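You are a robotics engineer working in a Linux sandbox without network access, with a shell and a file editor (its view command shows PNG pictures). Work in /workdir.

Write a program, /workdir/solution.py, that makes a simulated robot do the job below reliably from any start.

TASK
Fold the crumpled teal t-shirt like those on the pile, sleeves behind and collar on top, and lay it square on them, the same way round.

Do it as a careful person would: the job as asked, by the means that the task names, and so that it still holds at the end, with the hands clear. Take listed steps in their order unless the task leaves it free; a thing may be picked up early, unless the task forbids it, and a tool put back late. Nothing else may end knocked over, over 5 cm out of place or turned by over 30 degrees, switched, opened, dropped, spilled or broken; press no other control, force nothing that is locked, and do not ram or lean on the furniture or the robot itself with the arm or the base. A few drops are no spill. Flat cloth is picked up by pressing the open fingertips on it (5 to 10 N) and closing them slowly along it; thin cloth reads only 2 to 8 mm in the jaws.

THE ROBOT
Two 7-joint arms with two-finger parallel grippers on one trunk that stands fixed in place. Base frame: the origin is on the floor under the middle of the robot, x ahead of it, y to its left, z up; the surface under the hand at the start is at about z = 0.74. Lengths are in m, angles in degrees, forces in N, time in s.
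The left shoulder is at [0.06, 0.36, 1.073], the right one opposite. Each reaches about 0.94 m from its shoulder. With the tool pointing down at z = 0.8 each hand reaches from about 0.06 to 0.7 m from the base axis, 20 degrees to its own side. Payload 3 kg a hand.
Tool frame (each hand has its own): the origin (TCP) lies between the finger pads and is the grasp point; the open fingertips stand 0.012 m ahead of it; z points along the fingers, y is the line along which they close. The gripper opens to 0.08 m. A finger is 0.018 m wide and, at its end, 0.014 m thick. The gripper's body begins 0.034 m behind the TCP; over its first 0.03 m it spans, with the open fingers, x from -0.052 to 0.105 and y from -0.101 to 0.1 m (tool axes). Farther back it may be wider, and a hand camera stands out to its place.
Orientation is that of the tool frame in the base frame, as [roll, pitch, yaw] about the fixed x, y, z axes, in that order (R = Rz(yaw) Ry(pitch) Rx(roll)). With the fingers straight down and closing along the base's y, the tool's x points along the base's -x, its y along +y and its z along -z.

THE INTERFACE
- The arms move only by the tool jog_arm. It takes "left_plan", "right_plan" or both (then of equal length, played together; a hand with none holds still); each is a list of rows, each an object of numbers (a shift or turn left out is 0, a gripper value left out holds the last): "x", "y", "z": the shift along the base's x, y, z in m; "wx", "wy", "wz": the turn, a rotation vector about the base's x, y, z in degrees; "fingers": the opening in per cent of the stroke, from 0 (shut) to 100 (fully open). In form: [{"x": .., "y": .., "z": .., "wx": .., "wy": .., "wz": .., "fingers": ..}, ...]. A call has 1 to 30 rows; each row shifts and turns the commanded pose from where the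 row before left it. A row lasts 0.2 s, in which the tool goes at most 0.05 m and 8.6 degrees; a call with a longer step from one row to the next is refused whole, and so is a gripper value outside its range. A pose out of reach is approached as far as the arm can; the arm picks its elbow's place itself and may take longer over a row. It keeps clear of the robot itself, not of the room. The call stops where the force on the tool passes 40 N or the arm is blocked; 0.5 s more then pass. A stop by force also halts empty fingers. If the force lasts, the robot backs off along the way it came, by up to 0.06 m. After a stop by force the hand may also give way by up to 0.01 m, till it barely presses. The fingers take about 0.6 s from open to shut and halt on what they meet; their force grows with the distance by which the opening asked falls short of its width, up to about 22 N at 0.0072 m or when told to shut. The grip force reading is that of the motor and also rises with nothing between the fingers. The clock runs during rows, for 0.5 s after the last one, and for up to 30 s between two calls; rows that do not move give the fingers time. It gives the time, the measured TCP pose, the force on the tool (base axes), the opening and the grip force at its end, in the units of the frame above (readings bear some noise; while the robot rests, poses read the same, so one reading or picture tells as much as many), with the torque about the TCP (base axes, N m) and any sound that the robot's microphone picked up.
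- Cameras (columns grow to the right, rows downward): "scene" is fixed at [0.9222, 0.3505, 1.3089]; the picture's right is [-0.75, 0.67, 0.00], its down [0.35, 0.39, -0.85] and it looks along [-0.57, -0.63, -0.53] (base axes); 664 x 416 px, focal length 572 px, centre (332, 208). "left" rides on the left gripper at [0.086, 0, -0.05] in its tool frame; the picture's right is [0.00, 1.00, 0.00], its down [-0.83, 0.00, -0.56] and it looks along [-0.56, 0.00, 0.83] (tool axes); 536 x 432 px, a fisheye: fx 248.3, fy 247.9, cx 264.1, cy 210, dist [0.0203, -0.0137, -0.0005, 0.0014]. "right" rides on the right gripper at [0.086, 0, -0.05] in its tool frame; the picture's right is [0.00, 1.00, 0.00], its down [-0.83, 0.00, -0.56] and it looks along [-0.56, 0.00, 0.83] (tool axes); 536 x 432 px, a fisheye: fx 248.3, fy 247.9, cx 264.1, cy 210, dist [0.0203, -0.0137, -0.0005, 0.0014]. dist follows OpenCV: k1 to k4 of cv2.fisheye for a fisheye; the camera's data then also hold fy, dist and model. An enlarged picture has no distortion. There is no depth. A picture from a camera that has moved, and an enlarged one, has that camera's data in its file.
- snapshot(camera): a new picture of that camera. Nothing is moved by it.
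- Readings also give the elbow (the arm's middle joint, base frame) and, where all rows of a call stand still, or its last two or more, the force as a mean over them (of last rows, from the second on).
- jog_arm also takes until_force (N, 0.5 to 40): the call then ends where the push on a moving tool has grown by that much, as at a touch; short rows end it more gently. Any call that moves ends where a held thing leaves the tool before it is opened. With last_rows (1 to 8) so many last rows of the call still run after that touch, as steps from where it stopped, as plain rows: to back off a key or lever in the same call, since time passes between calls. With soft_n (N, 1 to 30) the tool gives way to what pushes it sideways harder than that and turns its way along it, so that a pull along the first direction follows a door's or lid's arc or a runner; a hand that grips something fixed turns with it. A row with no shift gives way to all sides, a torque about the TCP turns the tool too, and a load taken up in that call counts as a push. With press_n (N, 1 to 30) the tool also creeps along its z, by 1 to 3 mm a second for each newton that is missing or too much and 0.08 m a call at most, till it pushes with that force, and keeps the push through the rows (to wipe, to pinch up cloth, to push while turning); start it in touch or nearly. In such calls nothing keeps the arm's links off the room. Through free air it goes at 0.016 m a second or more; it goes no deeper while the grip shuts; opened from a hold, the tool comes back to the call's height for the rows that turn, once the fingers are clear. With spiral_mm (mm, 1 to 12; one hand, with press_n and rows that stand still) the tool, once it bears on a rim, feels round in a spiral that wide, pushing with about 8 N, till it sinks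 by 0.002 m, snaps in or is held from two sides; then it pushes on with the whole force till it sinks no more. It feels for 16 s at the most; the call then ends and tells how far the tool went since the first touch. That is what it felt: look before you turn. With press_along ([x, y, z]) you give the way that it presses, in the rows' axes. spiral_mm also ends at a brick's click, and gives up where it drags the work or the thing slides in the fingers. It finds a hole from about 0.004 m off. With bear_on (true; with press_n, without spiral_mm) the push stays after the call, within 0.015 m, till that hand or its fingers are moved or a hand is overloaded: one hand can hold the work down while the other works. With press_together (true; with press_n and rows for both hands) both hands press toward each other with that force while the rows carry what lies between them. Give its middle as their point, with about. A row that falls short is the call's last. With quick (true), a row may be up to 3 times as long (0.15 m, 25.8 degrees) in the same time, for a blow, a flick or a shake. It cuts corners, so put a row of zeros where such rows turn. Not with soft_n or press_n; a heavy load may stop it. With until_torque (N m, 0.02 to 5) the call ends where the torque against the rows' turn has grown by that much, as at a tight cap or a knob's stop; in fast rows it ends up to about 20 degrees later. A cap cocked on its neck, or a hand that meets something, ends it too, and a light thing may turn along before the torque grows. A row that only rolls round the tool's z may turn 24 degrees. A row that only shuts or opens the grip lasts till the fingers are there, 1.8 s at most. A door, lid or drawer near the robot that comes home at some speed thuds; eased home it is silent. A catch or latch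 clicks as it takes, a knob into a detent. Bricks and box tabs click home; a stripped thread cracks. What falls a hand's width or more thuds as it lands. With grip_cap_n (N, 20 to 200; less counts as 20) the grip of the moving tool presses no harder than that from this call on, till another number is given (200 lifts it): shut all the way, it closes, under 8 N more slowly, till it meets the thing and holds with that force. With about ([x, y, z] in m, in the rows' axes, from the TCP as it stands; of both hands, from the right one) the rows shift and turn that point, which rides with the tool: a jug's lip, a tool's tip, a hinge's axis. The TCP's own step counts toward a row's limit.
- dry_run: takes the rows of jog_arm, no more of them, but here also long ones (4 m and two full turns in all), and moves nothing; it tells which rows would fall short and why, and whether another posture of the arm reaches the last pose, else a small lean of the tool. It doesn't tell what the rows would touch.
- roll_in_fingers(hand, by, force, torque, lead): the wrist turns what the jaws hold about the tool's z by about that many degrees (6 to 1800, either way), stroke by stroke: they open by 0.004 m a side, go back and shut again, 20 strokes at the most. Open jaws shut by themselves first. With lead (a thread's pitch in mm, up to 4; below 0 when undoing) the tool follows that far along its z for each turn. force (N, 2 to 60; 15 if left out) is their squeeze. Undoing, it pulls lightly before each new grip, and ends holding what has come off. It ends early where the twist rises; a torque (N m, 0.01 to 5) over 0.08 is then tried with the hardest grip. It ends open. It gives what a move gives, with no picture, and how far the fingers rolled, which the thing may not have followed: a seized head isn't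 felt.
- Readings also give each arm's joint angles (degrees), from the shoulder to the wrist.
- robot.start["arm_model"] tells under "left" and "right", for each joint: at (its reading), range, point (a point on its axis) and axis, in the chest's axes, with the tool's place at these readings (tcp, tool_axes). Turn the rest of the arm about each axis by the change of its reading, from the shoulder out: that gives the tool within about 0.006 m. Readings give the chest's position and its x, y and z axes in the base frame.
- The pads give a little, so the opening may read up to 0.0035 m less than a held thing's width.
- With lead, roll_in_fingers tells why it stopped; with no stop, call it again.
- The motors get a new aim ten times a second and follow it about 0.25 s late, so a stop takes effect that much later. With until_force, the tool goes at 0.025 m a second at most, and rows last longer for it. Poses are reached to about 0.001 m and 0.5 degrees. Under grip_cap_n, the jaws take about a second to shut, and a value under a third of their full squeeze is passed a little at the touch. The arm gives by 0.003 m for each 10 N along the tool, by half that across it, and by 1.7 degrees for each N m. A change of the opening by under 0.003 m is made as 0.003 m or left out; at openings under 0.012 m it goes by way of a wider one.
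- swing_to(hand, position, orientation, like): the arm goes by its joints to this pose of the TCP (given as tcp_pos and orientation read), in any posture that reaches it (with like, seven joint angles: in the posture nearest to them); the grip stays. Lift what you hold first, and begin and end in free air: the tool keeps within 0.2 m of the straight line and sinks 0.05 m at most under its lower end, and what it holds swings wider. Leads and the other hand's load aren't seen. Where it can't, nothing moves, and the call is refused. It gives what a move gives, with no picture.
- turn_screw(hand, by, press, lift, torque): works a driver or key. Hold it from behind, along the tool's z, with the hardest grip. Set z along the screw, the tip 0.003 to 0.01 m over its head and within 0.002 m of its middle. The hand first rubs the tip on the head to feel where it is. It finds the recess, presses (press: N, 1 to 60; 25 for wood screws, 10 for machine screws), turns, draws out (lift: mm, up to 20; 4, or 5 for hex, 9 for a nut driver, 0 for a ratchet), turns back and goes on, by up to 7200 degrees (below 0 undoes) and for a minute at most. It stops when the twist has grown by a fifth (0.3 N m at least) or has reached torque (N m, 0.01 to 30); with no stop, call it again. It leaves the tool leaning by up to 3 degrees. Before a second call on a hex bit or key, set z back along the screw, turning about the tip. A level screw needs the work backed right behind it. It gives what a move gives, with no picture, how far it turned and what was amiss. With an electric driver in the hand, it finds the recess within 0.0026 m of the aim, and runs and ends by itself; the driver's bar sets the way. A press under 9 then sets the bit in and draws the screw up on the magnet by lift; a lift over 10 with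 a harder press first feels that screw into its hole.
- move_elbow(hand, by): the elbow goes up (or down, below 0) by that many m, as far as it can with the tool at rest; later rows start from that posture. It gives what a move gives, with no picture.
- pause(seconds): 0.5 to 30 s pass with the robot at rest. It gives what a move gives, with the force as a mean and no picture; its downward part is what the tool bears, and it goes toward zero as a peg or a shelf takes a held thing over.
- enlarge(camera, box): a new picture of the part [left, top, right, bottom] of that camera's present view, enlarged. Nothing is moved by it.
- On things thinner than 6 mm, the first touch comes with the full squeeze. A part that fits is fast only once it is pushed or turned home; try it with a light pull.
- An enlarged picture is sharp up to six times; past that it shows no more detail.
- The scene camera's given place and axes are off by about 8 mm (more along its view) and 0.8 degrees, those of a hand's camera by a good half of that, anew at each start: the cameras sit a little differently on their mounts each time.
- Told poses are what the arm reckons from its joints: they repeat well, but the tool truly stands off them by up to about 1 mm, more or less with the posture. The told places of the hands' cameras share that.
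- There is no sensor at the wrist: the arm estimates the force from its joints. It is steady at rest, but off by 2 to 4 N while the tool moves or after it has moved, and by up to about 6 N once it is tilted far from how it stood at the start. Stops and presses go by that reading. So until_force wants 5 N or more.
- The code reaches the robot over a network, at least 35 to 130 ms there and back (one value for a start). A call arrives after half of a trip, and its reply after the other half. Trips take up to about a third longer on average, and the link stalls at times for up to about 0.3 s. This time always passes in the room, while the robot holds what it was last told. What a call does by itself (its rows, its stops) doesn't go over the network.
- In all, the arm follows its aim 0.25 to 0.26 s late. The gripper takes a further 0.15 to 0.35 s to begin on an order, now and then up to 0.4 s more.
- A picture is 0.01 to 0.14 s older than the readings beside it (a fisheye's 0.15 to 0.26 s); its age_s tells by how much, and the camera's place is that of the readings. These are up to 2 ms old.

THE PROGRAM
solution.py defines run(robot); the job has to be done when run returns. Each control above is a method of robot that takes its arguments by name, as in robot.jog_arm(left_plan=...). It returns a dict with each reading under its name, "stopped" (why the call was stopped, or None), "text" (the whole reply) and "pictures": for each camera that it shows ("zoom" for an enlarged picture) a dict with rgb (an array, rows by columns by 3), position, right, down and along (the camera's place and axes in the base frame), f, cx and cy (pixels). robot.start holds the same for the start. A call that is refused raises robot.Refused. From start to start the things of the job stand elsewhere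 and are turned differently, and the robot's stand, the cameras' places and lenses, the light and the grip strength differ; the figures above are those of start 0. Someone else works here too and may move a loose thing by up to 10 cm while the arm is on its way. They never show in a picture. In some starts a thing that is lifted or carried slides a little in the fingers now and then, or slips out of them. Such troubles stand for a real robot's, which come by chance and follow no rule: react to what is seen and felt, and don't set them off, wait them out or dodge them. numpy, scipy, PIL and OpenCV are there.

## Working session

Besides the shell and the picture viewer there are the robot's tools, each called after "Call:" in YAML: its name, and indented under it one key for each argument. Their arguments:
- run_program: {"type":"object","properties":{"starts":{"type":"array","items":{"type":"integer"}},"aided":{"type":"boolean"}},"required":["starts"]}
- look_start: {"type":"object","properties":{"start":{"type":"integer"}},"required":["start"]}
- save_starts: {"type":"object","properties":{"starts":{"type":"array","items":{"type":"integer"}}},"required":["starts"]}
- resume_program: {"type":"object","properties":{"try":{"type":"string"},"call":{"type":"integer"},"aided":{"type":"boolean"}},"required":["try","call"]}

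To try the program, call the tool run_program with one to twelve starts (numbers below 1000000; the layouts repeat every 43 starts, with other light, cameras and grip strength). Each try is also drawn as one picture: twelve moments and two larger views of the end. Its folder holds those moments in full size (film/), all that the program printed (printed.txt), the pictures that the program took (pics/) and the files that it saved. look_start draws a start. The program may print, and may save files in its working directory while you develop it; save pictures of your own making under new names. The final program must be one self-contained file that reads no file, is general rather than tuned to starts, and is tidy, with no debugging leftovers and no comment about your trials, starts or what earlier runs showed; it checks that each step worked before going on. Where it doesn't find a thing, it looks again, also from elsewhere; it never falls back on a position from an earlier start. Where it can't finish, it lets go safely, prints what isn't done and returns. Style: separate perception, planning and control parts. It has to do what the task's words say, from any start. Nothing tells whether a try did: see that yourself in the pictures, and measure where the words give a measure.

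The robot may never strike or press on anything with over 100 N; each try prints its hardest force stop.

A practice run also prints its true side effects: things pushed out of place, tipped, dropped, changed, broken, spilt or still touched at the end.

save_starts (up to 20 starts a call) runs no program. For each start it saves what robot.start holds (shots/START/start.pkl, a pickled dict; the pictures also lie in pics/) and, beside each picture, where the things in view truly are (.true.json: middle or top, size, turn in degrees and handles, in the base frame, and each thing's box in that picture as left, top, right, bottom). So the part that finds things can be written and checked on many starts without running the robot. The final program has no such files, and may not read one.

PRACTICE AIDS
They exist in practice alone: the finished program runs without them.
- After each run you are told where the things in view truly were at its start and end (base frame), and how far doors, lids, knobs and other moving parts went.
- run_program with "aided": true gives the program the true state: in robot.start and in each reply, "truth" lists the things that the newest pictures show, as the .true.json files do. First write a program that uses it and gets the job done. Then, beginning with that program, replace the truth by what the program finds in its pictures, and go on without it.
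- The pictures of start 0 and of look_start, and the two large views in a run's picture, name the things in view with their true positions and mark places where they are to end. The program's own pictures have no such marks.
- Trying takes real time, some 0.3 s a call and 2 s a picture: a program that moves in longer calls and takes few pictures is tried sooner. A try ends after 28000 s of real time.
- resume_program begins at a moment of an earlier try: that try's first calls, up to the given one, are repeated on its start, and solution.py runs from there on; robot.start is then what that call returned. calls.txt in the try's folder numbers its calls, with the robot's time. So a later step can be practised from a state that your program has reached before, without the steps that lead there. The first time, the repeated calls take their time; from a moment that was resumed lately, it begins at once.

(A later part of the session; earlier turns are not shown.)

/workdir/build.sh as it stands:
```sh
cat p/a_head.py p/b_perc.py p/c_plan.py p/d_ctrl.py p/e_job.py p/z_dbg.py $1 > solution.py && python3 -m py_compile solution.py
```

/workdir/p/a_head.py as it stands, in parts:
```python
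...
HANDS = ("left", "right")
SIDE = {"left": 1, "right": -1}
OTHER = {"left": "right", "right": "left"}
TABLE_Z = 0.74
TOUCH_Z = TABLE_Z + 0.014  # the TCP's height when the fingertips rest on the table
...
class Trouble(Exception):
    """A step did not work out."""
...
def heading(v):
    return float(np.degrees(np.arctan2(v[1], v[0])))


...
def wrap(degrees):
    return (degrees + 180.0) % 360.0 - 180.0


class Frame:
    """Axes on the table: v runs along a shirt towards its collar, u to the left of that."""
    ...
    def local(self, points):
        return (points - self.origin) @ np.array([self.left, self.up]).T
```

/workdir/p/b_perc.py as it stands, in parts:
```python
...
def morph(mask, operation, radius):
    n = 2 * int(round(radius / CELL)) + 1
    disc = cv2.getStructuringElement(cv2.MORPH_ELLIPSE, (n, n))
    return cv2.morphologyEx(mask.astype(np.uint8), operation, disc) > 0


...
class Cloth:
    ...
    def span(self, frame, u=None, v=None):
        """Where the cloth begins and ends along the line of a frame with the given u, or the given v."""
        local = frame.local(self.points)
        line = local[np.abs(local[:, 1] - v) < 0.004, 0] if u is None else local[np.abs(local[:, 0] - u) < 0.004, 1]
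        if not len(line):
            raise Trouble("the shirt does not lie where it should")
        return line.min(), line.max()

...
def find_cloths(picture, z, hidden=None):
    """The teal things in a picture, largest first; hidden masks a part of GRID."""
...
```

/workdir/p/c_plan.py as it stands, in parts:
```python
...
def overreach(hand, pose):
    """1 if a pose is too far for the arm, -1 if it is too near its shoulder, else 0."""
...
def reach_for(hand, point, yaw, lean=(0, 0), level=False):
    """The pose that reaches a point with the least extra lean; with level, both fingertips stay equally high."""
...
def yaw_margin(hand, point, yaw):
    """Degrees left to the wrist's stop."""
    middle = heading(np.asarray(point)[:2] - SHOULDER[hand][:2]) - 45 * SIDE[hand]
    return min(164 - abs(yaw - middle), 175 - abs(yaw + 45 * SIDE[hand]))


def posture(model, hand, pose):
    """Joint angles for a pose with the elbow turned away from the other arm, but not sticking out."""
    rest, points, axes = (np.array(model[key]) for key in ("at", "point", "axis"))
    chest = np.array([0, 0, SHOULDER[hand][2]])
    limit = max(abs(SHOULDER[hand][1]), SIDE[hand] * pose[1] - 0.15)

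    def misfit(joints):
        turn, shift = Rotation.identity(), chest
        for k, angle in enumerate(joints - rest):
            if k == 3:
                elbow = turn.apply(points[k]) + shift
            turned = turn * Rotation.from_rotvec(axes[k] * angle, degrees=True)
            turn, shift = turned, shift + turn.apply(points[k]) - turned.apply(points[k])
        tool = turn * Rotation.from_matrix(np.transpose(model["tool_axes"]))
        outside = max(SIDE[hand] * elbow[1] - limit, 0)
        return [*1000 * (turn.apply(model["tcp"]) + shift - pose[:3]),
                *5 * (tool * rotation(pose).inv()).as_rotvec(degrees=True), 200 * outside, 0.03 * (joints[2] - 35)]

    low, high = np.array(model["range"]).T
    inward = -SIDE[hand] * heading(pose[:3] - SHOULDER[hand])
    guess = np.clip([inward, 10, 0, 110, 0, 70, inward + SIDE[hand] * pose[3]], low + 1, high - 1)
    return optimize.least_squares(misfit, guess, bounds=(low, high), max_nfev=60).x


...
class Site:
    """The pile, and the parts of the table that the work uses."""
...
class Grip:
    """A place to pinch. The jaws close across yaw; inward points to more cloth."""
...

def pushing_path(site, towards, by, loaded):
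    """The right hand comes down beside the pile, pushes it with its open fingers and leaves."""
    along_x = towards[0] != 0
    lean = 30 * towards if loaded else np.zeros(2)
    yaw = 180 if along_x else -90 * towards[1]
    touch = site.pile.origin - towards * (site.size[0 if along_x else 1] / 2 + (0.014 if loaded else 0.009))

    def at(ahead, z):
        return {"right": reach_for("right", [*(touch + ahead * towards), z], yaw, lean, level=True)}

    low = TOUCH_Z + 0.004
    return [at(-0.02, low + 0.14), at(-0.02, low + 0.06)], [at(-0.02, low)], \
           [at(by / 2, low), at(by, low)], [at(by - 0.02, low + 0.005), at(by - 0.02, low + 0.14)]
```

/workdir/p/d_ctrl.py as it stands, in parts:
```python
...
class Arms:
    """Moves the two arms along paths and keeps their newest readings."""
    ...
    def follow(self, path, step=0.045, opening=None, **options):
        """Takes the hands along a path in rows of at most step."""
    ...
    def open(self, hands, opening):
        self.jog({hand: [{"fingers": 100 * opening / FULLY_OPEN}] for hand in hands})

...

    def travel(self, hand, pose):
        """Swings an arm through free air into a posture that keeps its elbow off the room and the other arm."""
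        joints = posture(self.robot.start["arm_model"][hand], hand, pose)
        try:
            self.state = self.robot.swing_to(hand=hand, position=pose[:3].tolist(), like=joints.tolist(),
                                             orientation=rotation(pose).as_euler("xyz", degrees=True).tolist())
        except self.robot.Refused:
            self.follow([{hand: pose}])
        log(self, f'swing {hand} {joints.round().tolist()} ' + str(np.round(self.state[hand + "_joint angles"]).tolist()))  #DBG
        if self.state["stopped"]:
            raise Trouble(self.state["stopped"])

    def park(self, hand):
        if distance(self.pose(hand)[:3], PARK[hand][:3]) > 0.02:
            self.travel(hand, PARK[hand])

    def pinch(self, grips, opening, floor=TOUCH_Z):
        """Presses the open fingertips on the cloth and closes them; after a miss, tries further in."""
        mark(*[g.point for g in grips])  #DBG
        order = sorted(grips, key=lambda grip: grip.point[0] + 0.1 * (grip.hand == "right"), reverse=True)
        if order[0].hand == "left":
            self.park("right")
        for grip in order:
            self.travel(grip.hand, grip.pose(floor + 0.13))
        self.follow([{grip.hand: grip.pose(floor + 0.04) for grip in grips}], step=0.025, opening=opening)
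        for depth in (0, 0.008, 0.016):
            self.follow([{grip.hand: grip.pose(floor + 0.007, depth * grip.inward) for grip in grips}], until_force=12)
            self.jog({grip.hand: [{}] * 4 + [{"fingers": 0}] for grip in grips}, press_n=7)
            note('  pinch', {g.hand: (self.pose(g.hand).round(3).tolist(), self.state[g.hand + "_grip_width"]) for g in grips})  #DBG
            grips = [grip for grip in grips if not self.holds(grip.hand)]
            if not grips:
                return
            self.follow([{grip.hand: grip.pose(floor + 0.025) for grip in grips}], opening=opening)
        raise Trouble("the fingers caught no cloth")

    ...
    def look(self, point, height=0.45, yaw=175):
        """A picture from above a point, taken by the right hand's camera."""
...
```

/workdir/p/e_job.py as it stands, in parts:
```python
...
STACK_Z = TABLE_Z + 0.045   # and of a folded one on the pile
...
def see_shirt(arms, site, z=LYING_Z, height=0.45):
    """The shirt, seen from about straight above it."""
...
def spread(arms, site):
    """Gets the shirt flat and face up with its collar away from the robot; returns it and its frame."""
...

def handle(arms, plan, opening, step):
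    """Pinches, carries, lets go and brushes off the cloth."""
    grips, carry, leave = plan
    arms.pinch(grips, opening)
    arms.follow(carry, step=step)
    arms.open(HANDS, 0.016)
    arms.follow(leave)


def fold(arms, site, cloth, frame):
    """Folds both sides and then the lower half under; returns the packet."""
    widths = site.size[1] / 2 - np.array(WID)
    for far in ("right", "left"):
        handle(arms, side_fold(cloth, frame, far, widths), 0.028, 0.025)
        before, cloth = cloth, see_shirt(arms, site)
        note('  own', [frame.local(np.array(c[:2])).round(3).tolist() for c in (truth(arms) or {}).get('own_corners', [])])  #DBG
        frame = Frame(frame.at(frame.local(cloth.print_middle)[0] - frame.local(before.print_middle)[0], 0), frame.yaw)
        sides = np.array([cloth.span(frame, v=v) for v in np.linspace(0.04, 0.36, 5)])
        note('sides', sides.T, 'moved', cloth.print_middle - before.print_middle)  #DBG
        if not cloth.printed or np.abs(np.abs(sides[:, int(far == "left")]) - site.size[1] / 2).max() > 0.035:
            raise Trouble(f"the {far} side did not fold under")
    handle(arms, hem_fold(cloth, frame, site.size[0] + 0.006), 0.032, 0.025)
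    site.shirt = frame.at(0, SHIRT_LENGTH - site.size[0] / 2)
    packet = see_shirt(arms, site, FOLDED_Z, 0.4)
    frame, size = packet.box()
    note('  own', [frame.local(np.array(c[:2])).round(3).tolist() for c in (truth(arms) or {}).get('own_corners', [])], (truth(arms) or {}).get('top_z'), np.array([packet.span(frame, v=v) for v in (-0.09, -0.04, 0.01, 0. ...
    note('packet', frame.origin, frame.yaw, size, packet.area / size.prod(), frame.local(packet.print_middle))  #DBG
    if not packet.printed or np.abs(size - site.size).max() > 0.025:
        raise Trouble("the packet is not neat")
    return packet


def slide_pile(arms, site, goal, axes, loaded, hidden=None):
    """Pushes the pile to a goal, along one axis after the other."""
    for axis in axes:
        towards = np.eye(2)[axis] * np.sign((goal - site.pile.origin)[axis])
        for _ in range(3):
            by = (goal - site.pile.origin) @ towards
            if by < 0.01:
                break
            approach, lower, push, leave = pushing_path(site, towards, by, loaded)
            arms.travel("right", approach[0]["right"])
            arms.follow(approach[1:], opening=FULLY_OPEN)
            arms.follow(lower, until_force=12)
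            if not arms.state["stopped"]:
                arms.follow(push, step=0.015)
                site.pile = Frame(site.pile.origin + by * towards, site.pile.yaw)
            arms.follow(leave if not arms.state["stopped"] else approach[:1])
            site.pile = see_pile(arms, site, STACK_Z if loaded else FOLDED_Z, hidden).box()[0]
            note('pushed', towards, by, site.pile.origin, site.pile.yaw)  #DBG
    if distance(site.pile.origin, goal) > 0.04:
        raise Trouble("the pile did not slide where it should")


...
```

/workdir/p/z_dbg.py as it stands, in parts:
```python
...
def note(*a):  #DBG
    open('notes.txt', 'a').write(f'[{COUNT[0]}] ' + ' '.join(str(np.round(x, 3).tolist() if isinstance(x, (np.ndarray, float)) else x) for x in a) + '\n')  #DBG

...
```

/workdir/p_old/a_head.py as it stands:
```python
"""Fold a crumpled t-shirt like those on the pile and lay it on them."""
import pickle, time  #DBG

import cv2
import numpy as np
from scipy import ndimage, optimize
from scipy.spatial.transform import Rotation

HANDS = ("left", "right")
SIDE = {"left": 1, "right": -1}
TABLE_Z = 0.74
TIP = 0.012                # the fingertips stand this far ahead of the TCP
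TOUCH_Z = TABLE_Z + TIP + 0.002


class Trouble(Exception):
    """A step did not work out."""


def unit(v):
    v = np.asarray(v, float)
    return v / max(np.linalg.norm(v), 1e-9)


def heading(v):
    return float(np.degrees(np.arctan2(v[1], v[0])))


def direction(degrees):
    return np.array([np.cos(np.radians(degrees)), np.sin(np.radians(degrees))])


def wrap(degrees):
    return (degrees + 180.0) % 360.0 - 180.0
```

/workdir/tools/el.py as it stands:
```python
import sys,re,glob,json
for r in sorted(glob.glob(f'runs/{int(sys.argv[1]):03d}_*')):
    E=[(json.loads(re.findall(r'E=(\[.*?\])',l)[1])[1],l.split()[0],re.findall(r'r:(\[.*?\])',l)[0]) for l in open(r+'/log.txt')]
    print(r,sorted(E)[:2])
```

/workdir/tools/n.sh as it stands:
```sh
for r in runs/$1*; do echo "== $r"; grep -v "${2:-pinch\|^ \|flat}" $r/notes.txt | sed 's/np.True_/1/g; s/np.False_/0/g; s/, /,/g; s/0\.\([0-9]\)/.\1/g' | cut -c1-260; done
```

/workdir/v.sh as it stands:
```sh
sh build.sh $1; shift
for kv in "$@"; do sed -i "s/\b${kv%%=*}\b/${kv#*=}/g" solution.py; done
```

View /workdir/view/a.png

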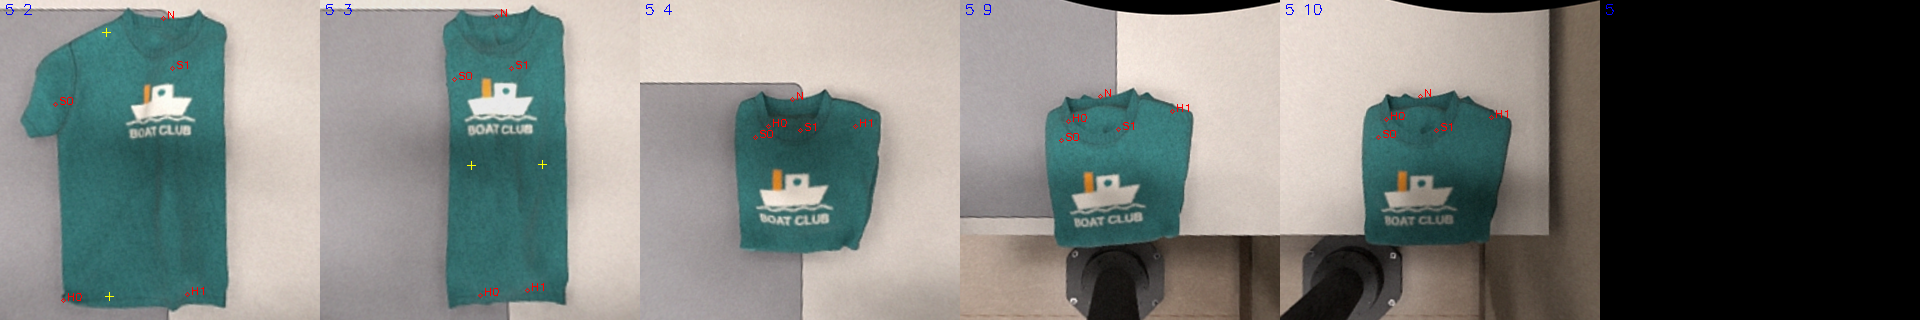

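```bash
cd /workdir; python3 - <<'EOF'
s=open('p/c_plan.py').read()
s=s.replace("def posture(model, hand, pose):","def posture(model, hand, pose, swivel):").replace("(joints[2] - 35)","(joints[2] - swivel)")
s=s.replace("with the elbow turned away from the other arm, but not sticking out.","with the elbow turned outward by swivel, but not sticking out to the side.")
a=s.index("def pushing_path(")
s=s[:a]+'''def pushing_paths(site, towards, by, loaded):
    """The hand that can push the pile farthest; its paths down beside the pile, forward and away; how far it gets."""
    touch = site.pile.origin - towards * (np.abs(towards) @ site.size / 2 + (0.013 if loaded else 0.009))
    lean = 20 * towards * loaded
    yaw = wrap(heading(towards) + (0 if loaded else 180))
    low = TOUCH_Z + 0.004

    def at(hand, ahead, z):
        turns = max((yaw - 360, yaw, yaw + 360), key=lambda y: yaw_margin(hand, touch, y))
        return reach_for(hand, [*(touch + ahead * towards), z], turns, lean, level=True)

    def range_of(hand):
        for ahead in np.arange(-0.02, by + 0.01, 0.01):
            pose = at(hand, ahead, low)
            if overreach(hand, pose) or not 14 * loaded - 15 <= pose[4:] @ towards - 15 * loaded <= 8:
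                return ahead - 0.01
        return by

    hand = max(("right", "left"), key=range_of)
    by = range_of(hand)
    if by <= 0:
        raise Trouble("the pile is out of reach")
    legs = ([(-0.02, 0.14), (-0.02, 0.06)], [(-0.02, 0)], [(by / 2, 0), (by, 0)], [(by - 0.02, 0.005), (by - 0.02, 0.14)])
    return hand, [[{hand: at(hand, ahead, low + up)} for ahead, up in leg] for leg in legs], by

'''
open('p/c_plan.py','w').write(s)
s=open('p/d_ctrl.py').read()
s=s.replace("def travel(self, hand, pose):","def travel(self, hand, pose, swivel=0):").replace('[hand], hand, pose)','[hand], hand, pose, swivel)')
s=s.replace("def pinch(self, grips, opening, floor=TOUCH_Z):","def pinch(self, grips, opening, floor=TOUCH_Z, swivel=0):").replace("grip.pose(floor + 0.13))","grip.pose(floor + 0.13), swivel)")
open('p/d_ctrl.py','w').write(s)
s=open('p/e_job.py').read()
s=s.replace('''def handle(arms, plan, opening, step):''','''def handle(arms, plan, opening, step, floor=TOUCH_Z):''').replace("    arms.pinch(grips, opening)\n    arms.follow(carry","    arms.pinch(grips, opening, floor, swivel=35)\n    arms.follow(carry")
s=s.replace('''            approach, lower, push, leave = pushing_path(site, towards, by, loaded)
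            arms.travel("right", approach[0]["right"])
''','''            hand, (approach, lower, push, leave), by = pushing_paths(site, towards, by, loaded)
            if hand == "left":
                arms.park("right")
            arms.travel(hand, approach[0][hand])
''')
open('p/e_job.py','w').write(s)
EOF
cat > exp_d.py <<'EOF'
def half_fold(cloth, frame, length):
    v = frame.local(cloth.rim)[:, 1].max() - length
    drop = v - cloth.span(frame, u=0)[0] + 0.005
    grips = [Grip(hand, frame.at(u - 0.016 * SIDE[hand], v), frame.yaw - 90 * SIDE[hand], -SIDE[hand] * frame.left) for hand, u in zip(HANDS, cloth.span(frame, v=v)[::-1])]
    def at(ahead, up): return {g.hand: g.pose(TOUCH_Z + up, ahead * frame.up) for g in grips}
    fold = [at(0.375 * drop, 0.45 * drop), at(0.75 * drop, 0.9 * drop), at(drop + 0.02, drop), at(0.5 * drop, 0.5 * drop), at(0.02, 0.03), at(0, 0.01)]
    return grips, fold, [at(-0.02, 0.022), at(-0.025, 0.11)]
def stacking2(site, cloth, frame):
    pile, rise = site.pile, site.top - TABLE_Z
    lo = np.mean([cloth.span(frame, u=u)[0] for u in (-0.1, 0, 0.1)]); hi = frame.local(cloth.rim)[:, 1].max()
    frame = Frame(frame.at(np.mean(cloth.span(frame, v=lo + 0.03)), (lo + hi) / 2), frame.yaw)
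    spots = {hand: (SIDE[hand] * 0.11, cloth.span(frame, u=SIDE[hand] * 0.11)[0] + 0.014) for hand in HANDS}
    note('half', frame.origin, hi - lo, frame.local(cloth.print_middle), spots)
    grips = [Grip(hand, frame.at(*spots[hand]), frame.yaw - 90 * SIDE[hand], frame.up) for hand in HANDS]
    def at(share, up, back=0.0):
        poses = {g.hand: g.pose(TOUCH_Z + up, share * (pile.at(*spots[g.hand]) - g.point) - back * pile.up) for g in grips}
        return {hand: pose + [0, 0, 0, share * (pile.yaw - frame.yaw), 0, 0] for hand, pose in poses.items()}
    hang = hi - lo - 0.015
    carry = [at(0, 0.1), at(0.12, rise + hang), at(0.56, rise + 0.57 * hang), at(0.95, rise + 0.03), at(1, rise + 0.008)]
    return grips, carry, [at(1, rise + 0.018, 0.02), at(1, rise + 0.11, 0.025)]
def tuck(site, cloth, side, u_grip, u_lay, lifts, over):
    frame = site.pile; floor = site.top + 0.012
    far = 'left' if side < 0 else 'right'; near = OTHER[far]; inward = -side * frame.left
    lo, hi = cloth.span(frame, u=side * u_grip)
    grips = [Grip(far, frame.at(side * u_grip, hi - 0.016), frame.yaw - 180 * SIDE[far], -frame.up, lean=-6 * frame.up), Grip(near, frame.at(side * u_grip, lo + 0.016), frame.yaw, frame.up, lean=6 * frame.up)]
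    lifts = dict(zip((far, near), lifts))
    def at(aside, up, share=0.0, rise=0.0):
        return {g.hand: g.pose(floor + up + rise * lifts[g.hand], (aside + share * lifts[g.hand]) * inward) for g in grips}
    e = u_grip - u_lay
    return grips, [at(0, 0, 0.375, 0.5), at(0, 0, 0.75, 1), at(over, 0, 0.95, 1), at(e + 0.02, 0.03), at(e, 0.014)], [at(e - 0.02, 0.024), at(e - 0.025, 0.11)]
def top_cloth(arms, site):
    return find_cloths(arms.look(site.pile.origin, 0.42), STACK_Z)[0]
def report(arms, site, c):
    f = site.pile
    note('  truth', [(f.local(np.array(t['centre'][:2])).round(3).tolist(), [f.local(np.array(c[:2])).round(3).tolist() for c in t.get('corners', [])], [f.local(np.array(c[:2])).round(3).tolist() for c in t.get('own_corners', [])], t.get('top_z')) for t in LAST.get('truth') or [] if 'shirt' in t['name']])
    note('spans', np.array([c.span(f, v=v) for v in (-0.09, -0.04, 0.01, 0.06)]).T, np.array([c.span(f, u=u) for u in (-0.07, 0, 0.07)]).T, f.local(c.print_middle))
def main(robot):
    arms = Arms(robot); arms.mount_error = np.array([4.804, 0.979, 0.188, 0.099, -1.741, 1.51]) / 1000
    site = Site(Frame([0.599, -0.396], 1.1), np.array([0.225, 0.187]), 0.786, 0.365)
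    site.shirt = np.array([0.68, 0])
    cloth, frame = spread(arms, site)
    handle(arms, half_fold(cloth, frame, site.size[0] + 0.006), 0.028, 0.025)
    site.shirt = frame.at(0, 0.32); cloth = see_shirt(arms, site)
    site.home = site.pile
    goal = frame.at(0, cloth.span(frame, u=0)[0] - site.size[0] / 2 - 0.035)
    slide_pile(arms, site, goal, (0, 1), False, morph(cloth.mask, cv2.MORPH_DILATE, 0.014))
    handle(arms, stacking2(site, cloth, frame), 0.034, 0.02)
    c = top_cloth(arms, site); report(arms, site, c); note(site.pile.origin, site.pile.yaw)
    for side in (-1, 1):
        handle(arms, tuck(site, c, side, 0.078, 0.08, (0.125, 0.095), 0.03), 0.026, 0.025, site.top + 0.012)
        c = top_cloth(arms, site); report(arms, site, c)
EOF
sh v.sh exp_d.py OVER=0.035
```

```text
(no output)
```

Call:
resume_program:
  try: "runs/037_start5"
  call: 80
  aided: true

```text
start 5: the program ran to its end; ended at 346 s after 73 calls; force stops 0; side effects: ts pile was pushed out of place; picture: runs/040_start5/film.png
truly, at the start (base frame, m): teal t-shirt middle [0.649, -0.086, 0.766], its own corners (two of the hem, then the upper outer ends) [[0.58, -0.178, 0.742], [0.593, -0.004, 0.747], [0.645, -0.044, 0.741], [0.637, -0.13, 0.741]], the middle of its top edge [0.674, -0.019, 0.751], 22% lying open; folded teal t-shirt middle [0.6, -0.397, 0.771], turned -89.0 degrees; folded teal t-shirt middle [0.61, -0.393, 0.75], turned -91.0 degrees
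truly, at the end (base frame, m): teal t-shirt middle [0.459, 0.005, 0.798], its own corners (two of the hem, then the upper outer ends) [[0.468, 0.104, 0.773], [0.494, -0.099, 0.783], [0.503, -0.079, 0.788], [0.517, 0.058, 0.787]], the middle of its top edge [0.576, -0.018, 0.783], 26% lying open; folded teal t-shirt middle [0.493, -0.003, 0.771], turned -89.0 degrees; folded teal t-shirt middle [0.501, -0.008, 0.75], turned -89.0 degrees
```

```bash
cd /workdir; sh tools/n.sh 040 "^ \|flat"; python3 tools/el.py 40; COLS=4 HALF=0.24 python3 tools/m.py 40 400 @2 ^5 ^6 ^7
```

```text
== runs/040_start5
[1]   pinch {'left': ([.648,.142,.755,-88.4,.203,-.094],.0026),'right': ([.655,-.14,.755,91.6,-.097,-.103],.0029)}
[3] pushed [-1.0,-.0] .105 [.488,-.399] 2.386
[4] pushed [.0,1.0] .393 [.491,-.004] 1.146
[4] half [.756,.0] .227 [.007,-.039] {'left': (.11,np.float64(-.100795617466366)),'right': (-.11,np.float64(-.09846981682238684))}
[4]   pinch {'left': ([.652,.108,.756,-88.399,.605,-.183],.0044),'right': ([.661,-.113,.757,91.101,.702,-.087],.0044)}
[5]   truth [([-.001,-.021],[[.147,-.117],[-.145,-.116],[-.139,.077],[.174,.037]],[[.132,.071],[-.129,.074],[-.159,-.01],[.163,-.009]],.812),([-.001,-.0],[],[],None),([-.004,.008],[],[],None)]
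[5] spans [[-.132,-.173,-.174,-.125],[.136,.179,.17,.135]] [[-.125,-.125,-.12],[.099,.103,.094]] [.005,-.048]
[5] [.491,-.004] 1.146
[5]   pinch {'left': ([.567,-.083,.799,-179.095,-5.798,-.191],.0034),'right': ([.387,-.085,.797,1.122,6.291,.522],.0)}
[5]   pinch {'right': ([.395,-.083,.798,1.01,5.996,.305],.0023)}
[6]   truth [([.012,-.028],[[.119,-.123],[-.083,-.124],[-.091,.077],[.11,.071]],[[.11,.071],[-.105,.003],[-.083,.012],[.162,-.011]],.825),([.002,.001],[],[],None),([-.001,.01],[],[],None)]
[6] spans [[-.09,-.093,-.106,-.093],[.11,.157,.148,.103]] [[-.133,-.135,-.126],[.095,.097,.096]] [-.027,-.056]
[6]   pinch {'right': ([.566,.077,.797,181.184,-6.005,.175],.0018),'left': ([.38,.073,.797,1.184,6.105,-.173],.0023)}
[7]   truth [([.01,-.032],[[.082,-.131],[-.07,-.126],[-.083,.073],[.086,.069]],[[.109,-.021],[-.095,.001],[-.075,.01],[.062,.027]],.827),([.001,.002],[],[],None),([-.004,.01],[],[],None)]
[7] spans [[-.08,-.083,-.092,-.085],[.098,.103,.102,.091]] [[-.131,-.139,-.134],[.091,.097,.096]] [-.013,-.059]
runs/040_start5 [(-0.38, 't=224.2', '[0.487, -0.522, 0.898, -89.9, -0.1, 0.1]'), (-0.37, 't=307.4', '[0.36, -0.3, 1.1, 45.0, 0.354, 0.212]')]
```

View /workdir/view/a.png

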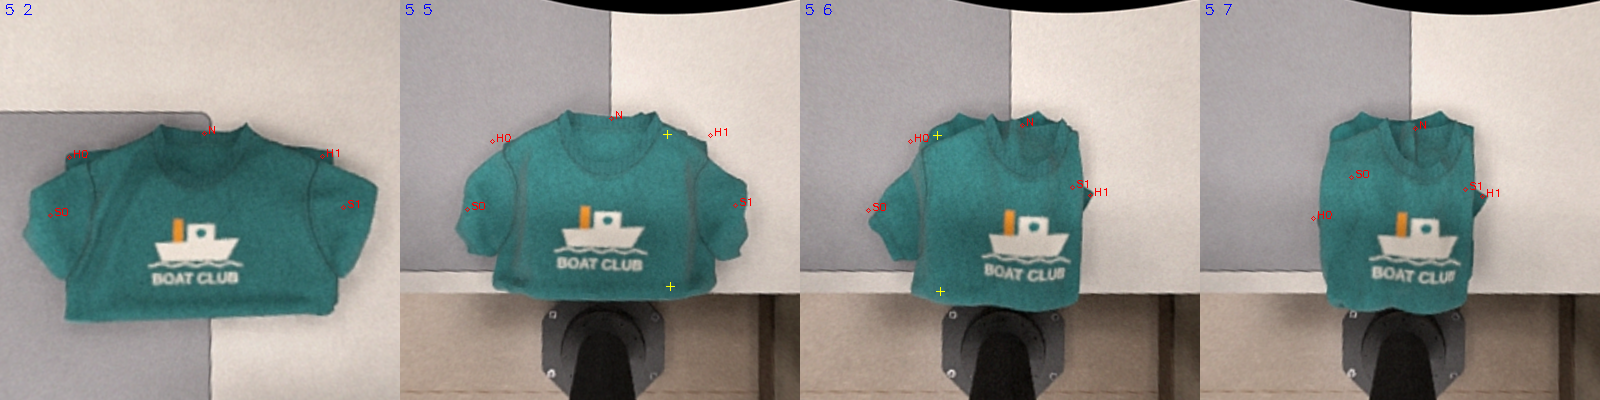

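```bash
cd /workdir; wc -l p/*.py; cat p/a_head.py p/b_perc.py
```

```text
   59 p/a_head.py
  191 p/b_perc.py
  275 p/c_plan.py
  119 p/d_ctrl.py
  225 p/e_job.py
   25 p/z_dbg.py
  894 total
"""Fold a crumpled t-shirt like those on the pile and lay it square on them.

The shirt is hung and laid down until it lies flat and face up, its sides and
then its lower half are folded under, and the packet is drawn onto the pile.
That takes both hands, so the pile is slid within their reach and back again.
"""
import pickle, time  #DBG

import cv2
import numpy as np
from scipy import ndimage, optimize
from scipy.spatial.transform import Rotation

HANDS = ("left", "right")
SIDE = {"left": 1, "right": -1}
OTHER = {"left": "right", "right": "left"}
TABLE_Z = 0.74
TOUCH_Z = TABLE_Z + 0.014  # the TCP's height when the fingertips rest on the table
SHIRT_LENGTH, SHIRT_WIDTH = 0.43, 0.31


class Trouble(Exception):
    """A step did not work out."""


def unit(v):
    v = np.asarray(v, float)
    return v / max(np.linalg.norm(v), 1e-9)


def distance(a, b):
    return np.linalg.norm(np.subtract(a, b), axis=-1)


def heading(v):
    return float(np.degrees(np.arctan2(v[1], v[0])))


def direction(degrees):
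    return np.array([np.cos(np.radians(degrees)), np.sin(np.radians(degrees))])


def wrap(degrees):
    return (degrees + 180.0) % 360.0 - 180.0


class Frame:
    """Axes on the table: v runs along a shirt towards its collar, u to the left of that."""

    def __init__(self, origin, yaw):
        self.origin, self.yaw = np.asarray(origin, float), yaw
        self.up, self.left = direction(yaw), direction(yaw + 90)

    def at(self, u, v):
        return self.origin + u * self.left + v * self.up

    def local(self, points):
        return (points - self.origin) @ np.array([self.left, self.up]).T


# ---------------------------------------------------------------- perception

CELL = 0.002
ORIGIN = np.array([0.1, -0.9])
SHAPE = (500, 750)
GRID = ORIGIN + CELL * np.stack(np.indices(SHAPE), -1)


def project(picture, points):
    """Pixels at which a fisheye picture shows points of the base frame."""
    d = points - picture["position"]
    x, y, z = d @ picture["right"], d @ picture["down"], d @ picture["along"]
    r = np.hypot(x, y) + 1e-12
    t = np.arctan2(r, z)
    t = t * np.polyval([*picture["dist"][::-1], 1.0], t * t)
    return np.stack([picture["cx"] + picture["f"] * t * x / r,
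                     picture["cy"] + picture["fy"] * t * y / r], -1)


def top_view(picture, z):
    """The picture redrawn on GRID, as if all that it shows lay at height z."""
    uv = project(picture, np.dstack([GRID, np.full(SHAPE, z)])).astype(np.float32)
    return cv2.remap(picture["rgb"], uv[..., 0], uv[..., 1], cv2.INTER_LINEAR)


def remounted(picture, error):
    """The picture with its camera shifted (m) and turned (rad) in its own axes."""
    axes = np.array([picture["right"], picture["down"], picture["along"]])
    right, down, along = Rotation.from_rotvec(error[3:]).as_matrix().T @ axes
    return dict(picture, position=picture["position"] + error[:3] @ axes, right=right, down=down, along=along)


def calibrate(pictures, pixels, guess):
    """How the camera truly sits on its mount, the place of a point seen in all pictures, the worst misfit."""
    spread = np.array([0.004] * 3 + [0.008] * 3)

    def misfit(v):
        off = [project(remounted(p, v[:6]), v[6:]) - px for p, px in zip(pictures, pixels)]
        return np.concatenate([np.ravel(off) / 0.3, v[:6] / spread])

    fit = optimize.least_squares(misfit, [0] * 6 + [*guess], x_scale=0.01, loss="soft_l1", f_scale=2.0)
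    return fit.x[:6], fit.x[6:], 0.3 * np.abs(fit.fun[:-6]).max()


def morph(mask, operation, radius):
    n = 2 * int(round(radius / CELL)) + 1
    disc = cv2.getStructuringElement(cv2.MORPH_ELLIPSE, (n, n))
    return cv2.morphologyEx(mask.astype(np.uint8), operation, disc) > 0


def teal_mask(view):
    r, g, b = cv2.GaussianBlur(view.astype(np.float32), (0, 0), 0.7).transpose(2, 0, 1)
    return morph((g - r > 0.22 * g + 2) & (b - r > 0.15 * b) & (b < 1.35 * g), cv2.MORPH_OPEN, 0.002)


class Cloth:
    """The silhouette of a teal thing seen from above, and the light print on it."""

    def __init__(self, view, mask):
        self.mask = mask
        self.points = GRID[mask]
        self.middle = self.points.mean(0)
        self.area = len(self.points) * CELL ** 2
        contours, _ = cv2.findContours(mask.astype(np.uint8), cv2.RETR_EXTERNAL, cv2.CHAIN_APPROX_NONE)
        self.rim = ORIGIN + CELL * max(contours, key=len)[:, 0, ::-1]
        red, green = view[mask][:, 0].astype(float), view[mask][:, 1].astype(float)
        light = np.clip((red - np.median(red) - 0.25 * np.median(green)) / (0.8 * np.median(green)), 0, 1)
        light *= morph(mask, cv2.MORPH_ERODE, 0.008)[mask]
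        self.printed = light.sum() * CELL ** 2 > 0.0004
        self.print_middle = light @ self.points / max(light.sum(), 1e-9)

    def tip(self, point, radius=0.03):
        """The outward direction at a point of the rim, and how sharp the rim is there (0.5: a right angle)."""
        near = self.points[distance(self.points, point) < radius]
        return unit(point - near.mean(0)), 1 - len(near) * CELL ** 2 / (0.5 * np.pi * radius ** 2)

    def tips(self):
        """The corners of the rim, sharpest first."""
        found = []
        for sharpness, index in sorted(((self.tip(p)[1], k) for k, p in enumerate(self.rim[::2])), reverse=True):
            point = self.rim[2 * index]
            if (sharpness > 0.15 or not found) and all(distance(point, q) > 0.05 for q in found):
                found.append(point)
        return found

    def farthest(self, towards):
        reach = self.rim @ unit(towards)
        lead = self.rim[reach > reach.max() - 0.003]
        lead = lead[distance(lead, self.rim[reach.argmax()]) < 0.02]
        return lead[distance(lead, lead.mean(0)).argmin()]

    def off_rim(self, a, b):
        """How far the line from a to b strays from the rim."""
        return max(distance(self.rim, p).min() for p in np.linspace(a, b, 15))

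    def span(self, frame, u=None, v=None):
        """Where the cloth begins and ends along the line of a frame with the given u, or the given v."""
        local = frame.local(self.points)
        line = local[np.abs(local[:, 1] - v) < 0.004, 0] if u is None else local[np.abs(local[:, 0] - u) < 0.004, 1]
        if not len(line):
            raise Trouble("the shirt does not lie where it should")
        return line.min(), line.max()

    def box(self):
        """The frame at the middle of the rectangle round it, and that rectangle's length and width."""
        middle, size, turn = cv2.minAreaRect((self.rim * 1000).astype(np.float32))
        if turn > 45:
            size, turn = size[::-1], turn - 90
        return Frame(np.array(middle) / 1000, turn), np.array(size) / 1000 + CELL


def find_cloths(picture, z, hidden=None):
    """The teal things in a picture, largest first; hidden masks a part of GRID."""
    view = top_view(picture, z)
    mask = ndimage.binary_fill_holes(teal_mask(view))
    if hidden is not None:
        mask = morph(mask & ~hidden, cv2.MORPH_OPEN, 0.004)
    labels, _ = ndimage.label(mask)
    areas = np.bincount(labels.ravel()) * CELL ** 2
    return [Cloth(view, labels == k) for k in np.argsort(-areas) if k and areas[k] > 0.008]


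def footprint(picture, z, frame, size, top):
    """The part of a top view at height z that a block on the table covers."""
    corners = np.array([frame.at(u, v) for u in (-size[1] / 2, size[1] / 2) for v in (-size[0] / 2, size[0] / 2)])
    eye = picture["position"]
    seen = [eye[:2] + (corners - eye[:2]) * (eye[2] - z) / (eye[2] - height) for height in (TABLE_Z, top)]
    mask = np.zeros(SHAPE, np.uint8)
    hull = cv2.convexHull(np.round((np.vstack(seen) - ORIGIN)[:, ::-1] / CELL).astype(np.int32))
    return cv2.fillConvexPoly(mask, hull, 1) > 0


def find_folded(picture, z, near, within, hidden=None):
    """The folded, printed shirt that lies nearest to a point, or None."""
    def is_folded(cloth):
        size = cloth.box()[1]
        return cloth.printed and cloth.area > 0.8 * size.prod() and 0.14 < size.min() and size.max() < 0.3

    found = [c for c in find_cloths(picture, z, hidden) if is_folded(c) and distance(c.middle, near) < within]
    return min(found, key=lambda c: distance(c.middle, near), default=None)


def front_edge(picture, behind):
    """The x of the table's front edge: the first step of colour from a point on it towards the robot."""
    view = top_view(picture, TABLE_Z)
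    band = np.abs(GRID[0, :, 1] - behind[1]) < 0.1
    covered = morph(teal_mask(view), cv2.MORPH_DILATE, 0.012)
    shade = np.log(np.where(covered[..., None], np.nan, view + 10.0))[:, band]
    steps = np.abs(np.median(np.nan_to_num(shade[5:] - shade[:-5]), axis=1)).sum(1)
    xs = GRID[:-5, 0, 0] + 2.5 * CELL
    first = np.flatnonzero((steps > 0.18) & (xs < behind[0]))
    if not len(first):
        return None
    rows = np.arange(max(first[-1] - 5, 0), first[-1] + 1)
    return float(xs[rows[steps[rows].argmax()]])


def find_hem(cloth):
    """The hem's two corners (the left one first, looking towards the collar), or None."""
    best, best_misfit = None, 0.03
    tips = cloth.tips()
    for a in tips:
        for b in tips:
            if abs(distance(a, b) - SHIRT_WIDTH) < 0.045:
                frame = Frame((a + b) / 2, heading(a - b) - 90)
                misfit = max(cloth.off_rim(a, b), *(cloth.off_rim(p, p + 0.12 * frame.up) for p in (a, b)))
                if misfit < best_misfit and frame.local(cloth.middle)[1] > 0.12:
                    best, best_misfit = (a, b), misfit
    return best


def flat_frame(cloth, hem):
    """The frame at the hem's middle if the shirt lies flat and face up with its sleeves out, else None."""
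    middle = (hem[0] + hem[1]) / 2
    rough = Frame(middle, heading(cloth.print_middle - middle))
    middle = rough.at(np.mean([cloth.span(rough, v=v) for v in (0.03, 0.06, 0.09)]), 0)
    u, v = rough.local(cloth.rim).T
    halves = [(s * u > 0.02) & (s * u < 0.09) for s in (1, -1)]
    collar = [cloth.rim[np.argmax(v + half)] for half in halves]
    frame = Frame(middle, heading(sum(collar) / 2 - middle))
    u, v = frame.local(cloth.rim).T
    widths = [np.ptp(cloth.span(frame, v=level)) for level in (0.04, 0.1, 0.16, 0.22)]
    checks = (all(abs(frame.local(tip)[1] - SHIRT_LENGTH) < 0.025 for tip in collar),
              abs(distance(*collar) - 0.11) < 0.03,
              abs(frame.local(cloth.print_middle)[0]) < 0.014,
              np.abs(np.subtract(widths, SHIRT_WIDTH)).max() < 0.025,
              min(u[v > 0.25].max(), -u[v > 0.25].min()) > SHIRT_WIDTH / 2 + 0.008)
    note('  flat', checks, np.array([frame.local(t) for t in collar]), frame.local(cloth.print_middle), np.array(widths), u.max(), u.min(), frame.origin, frame.yaw)  #DBG
    return frame if all(checks) else None
```

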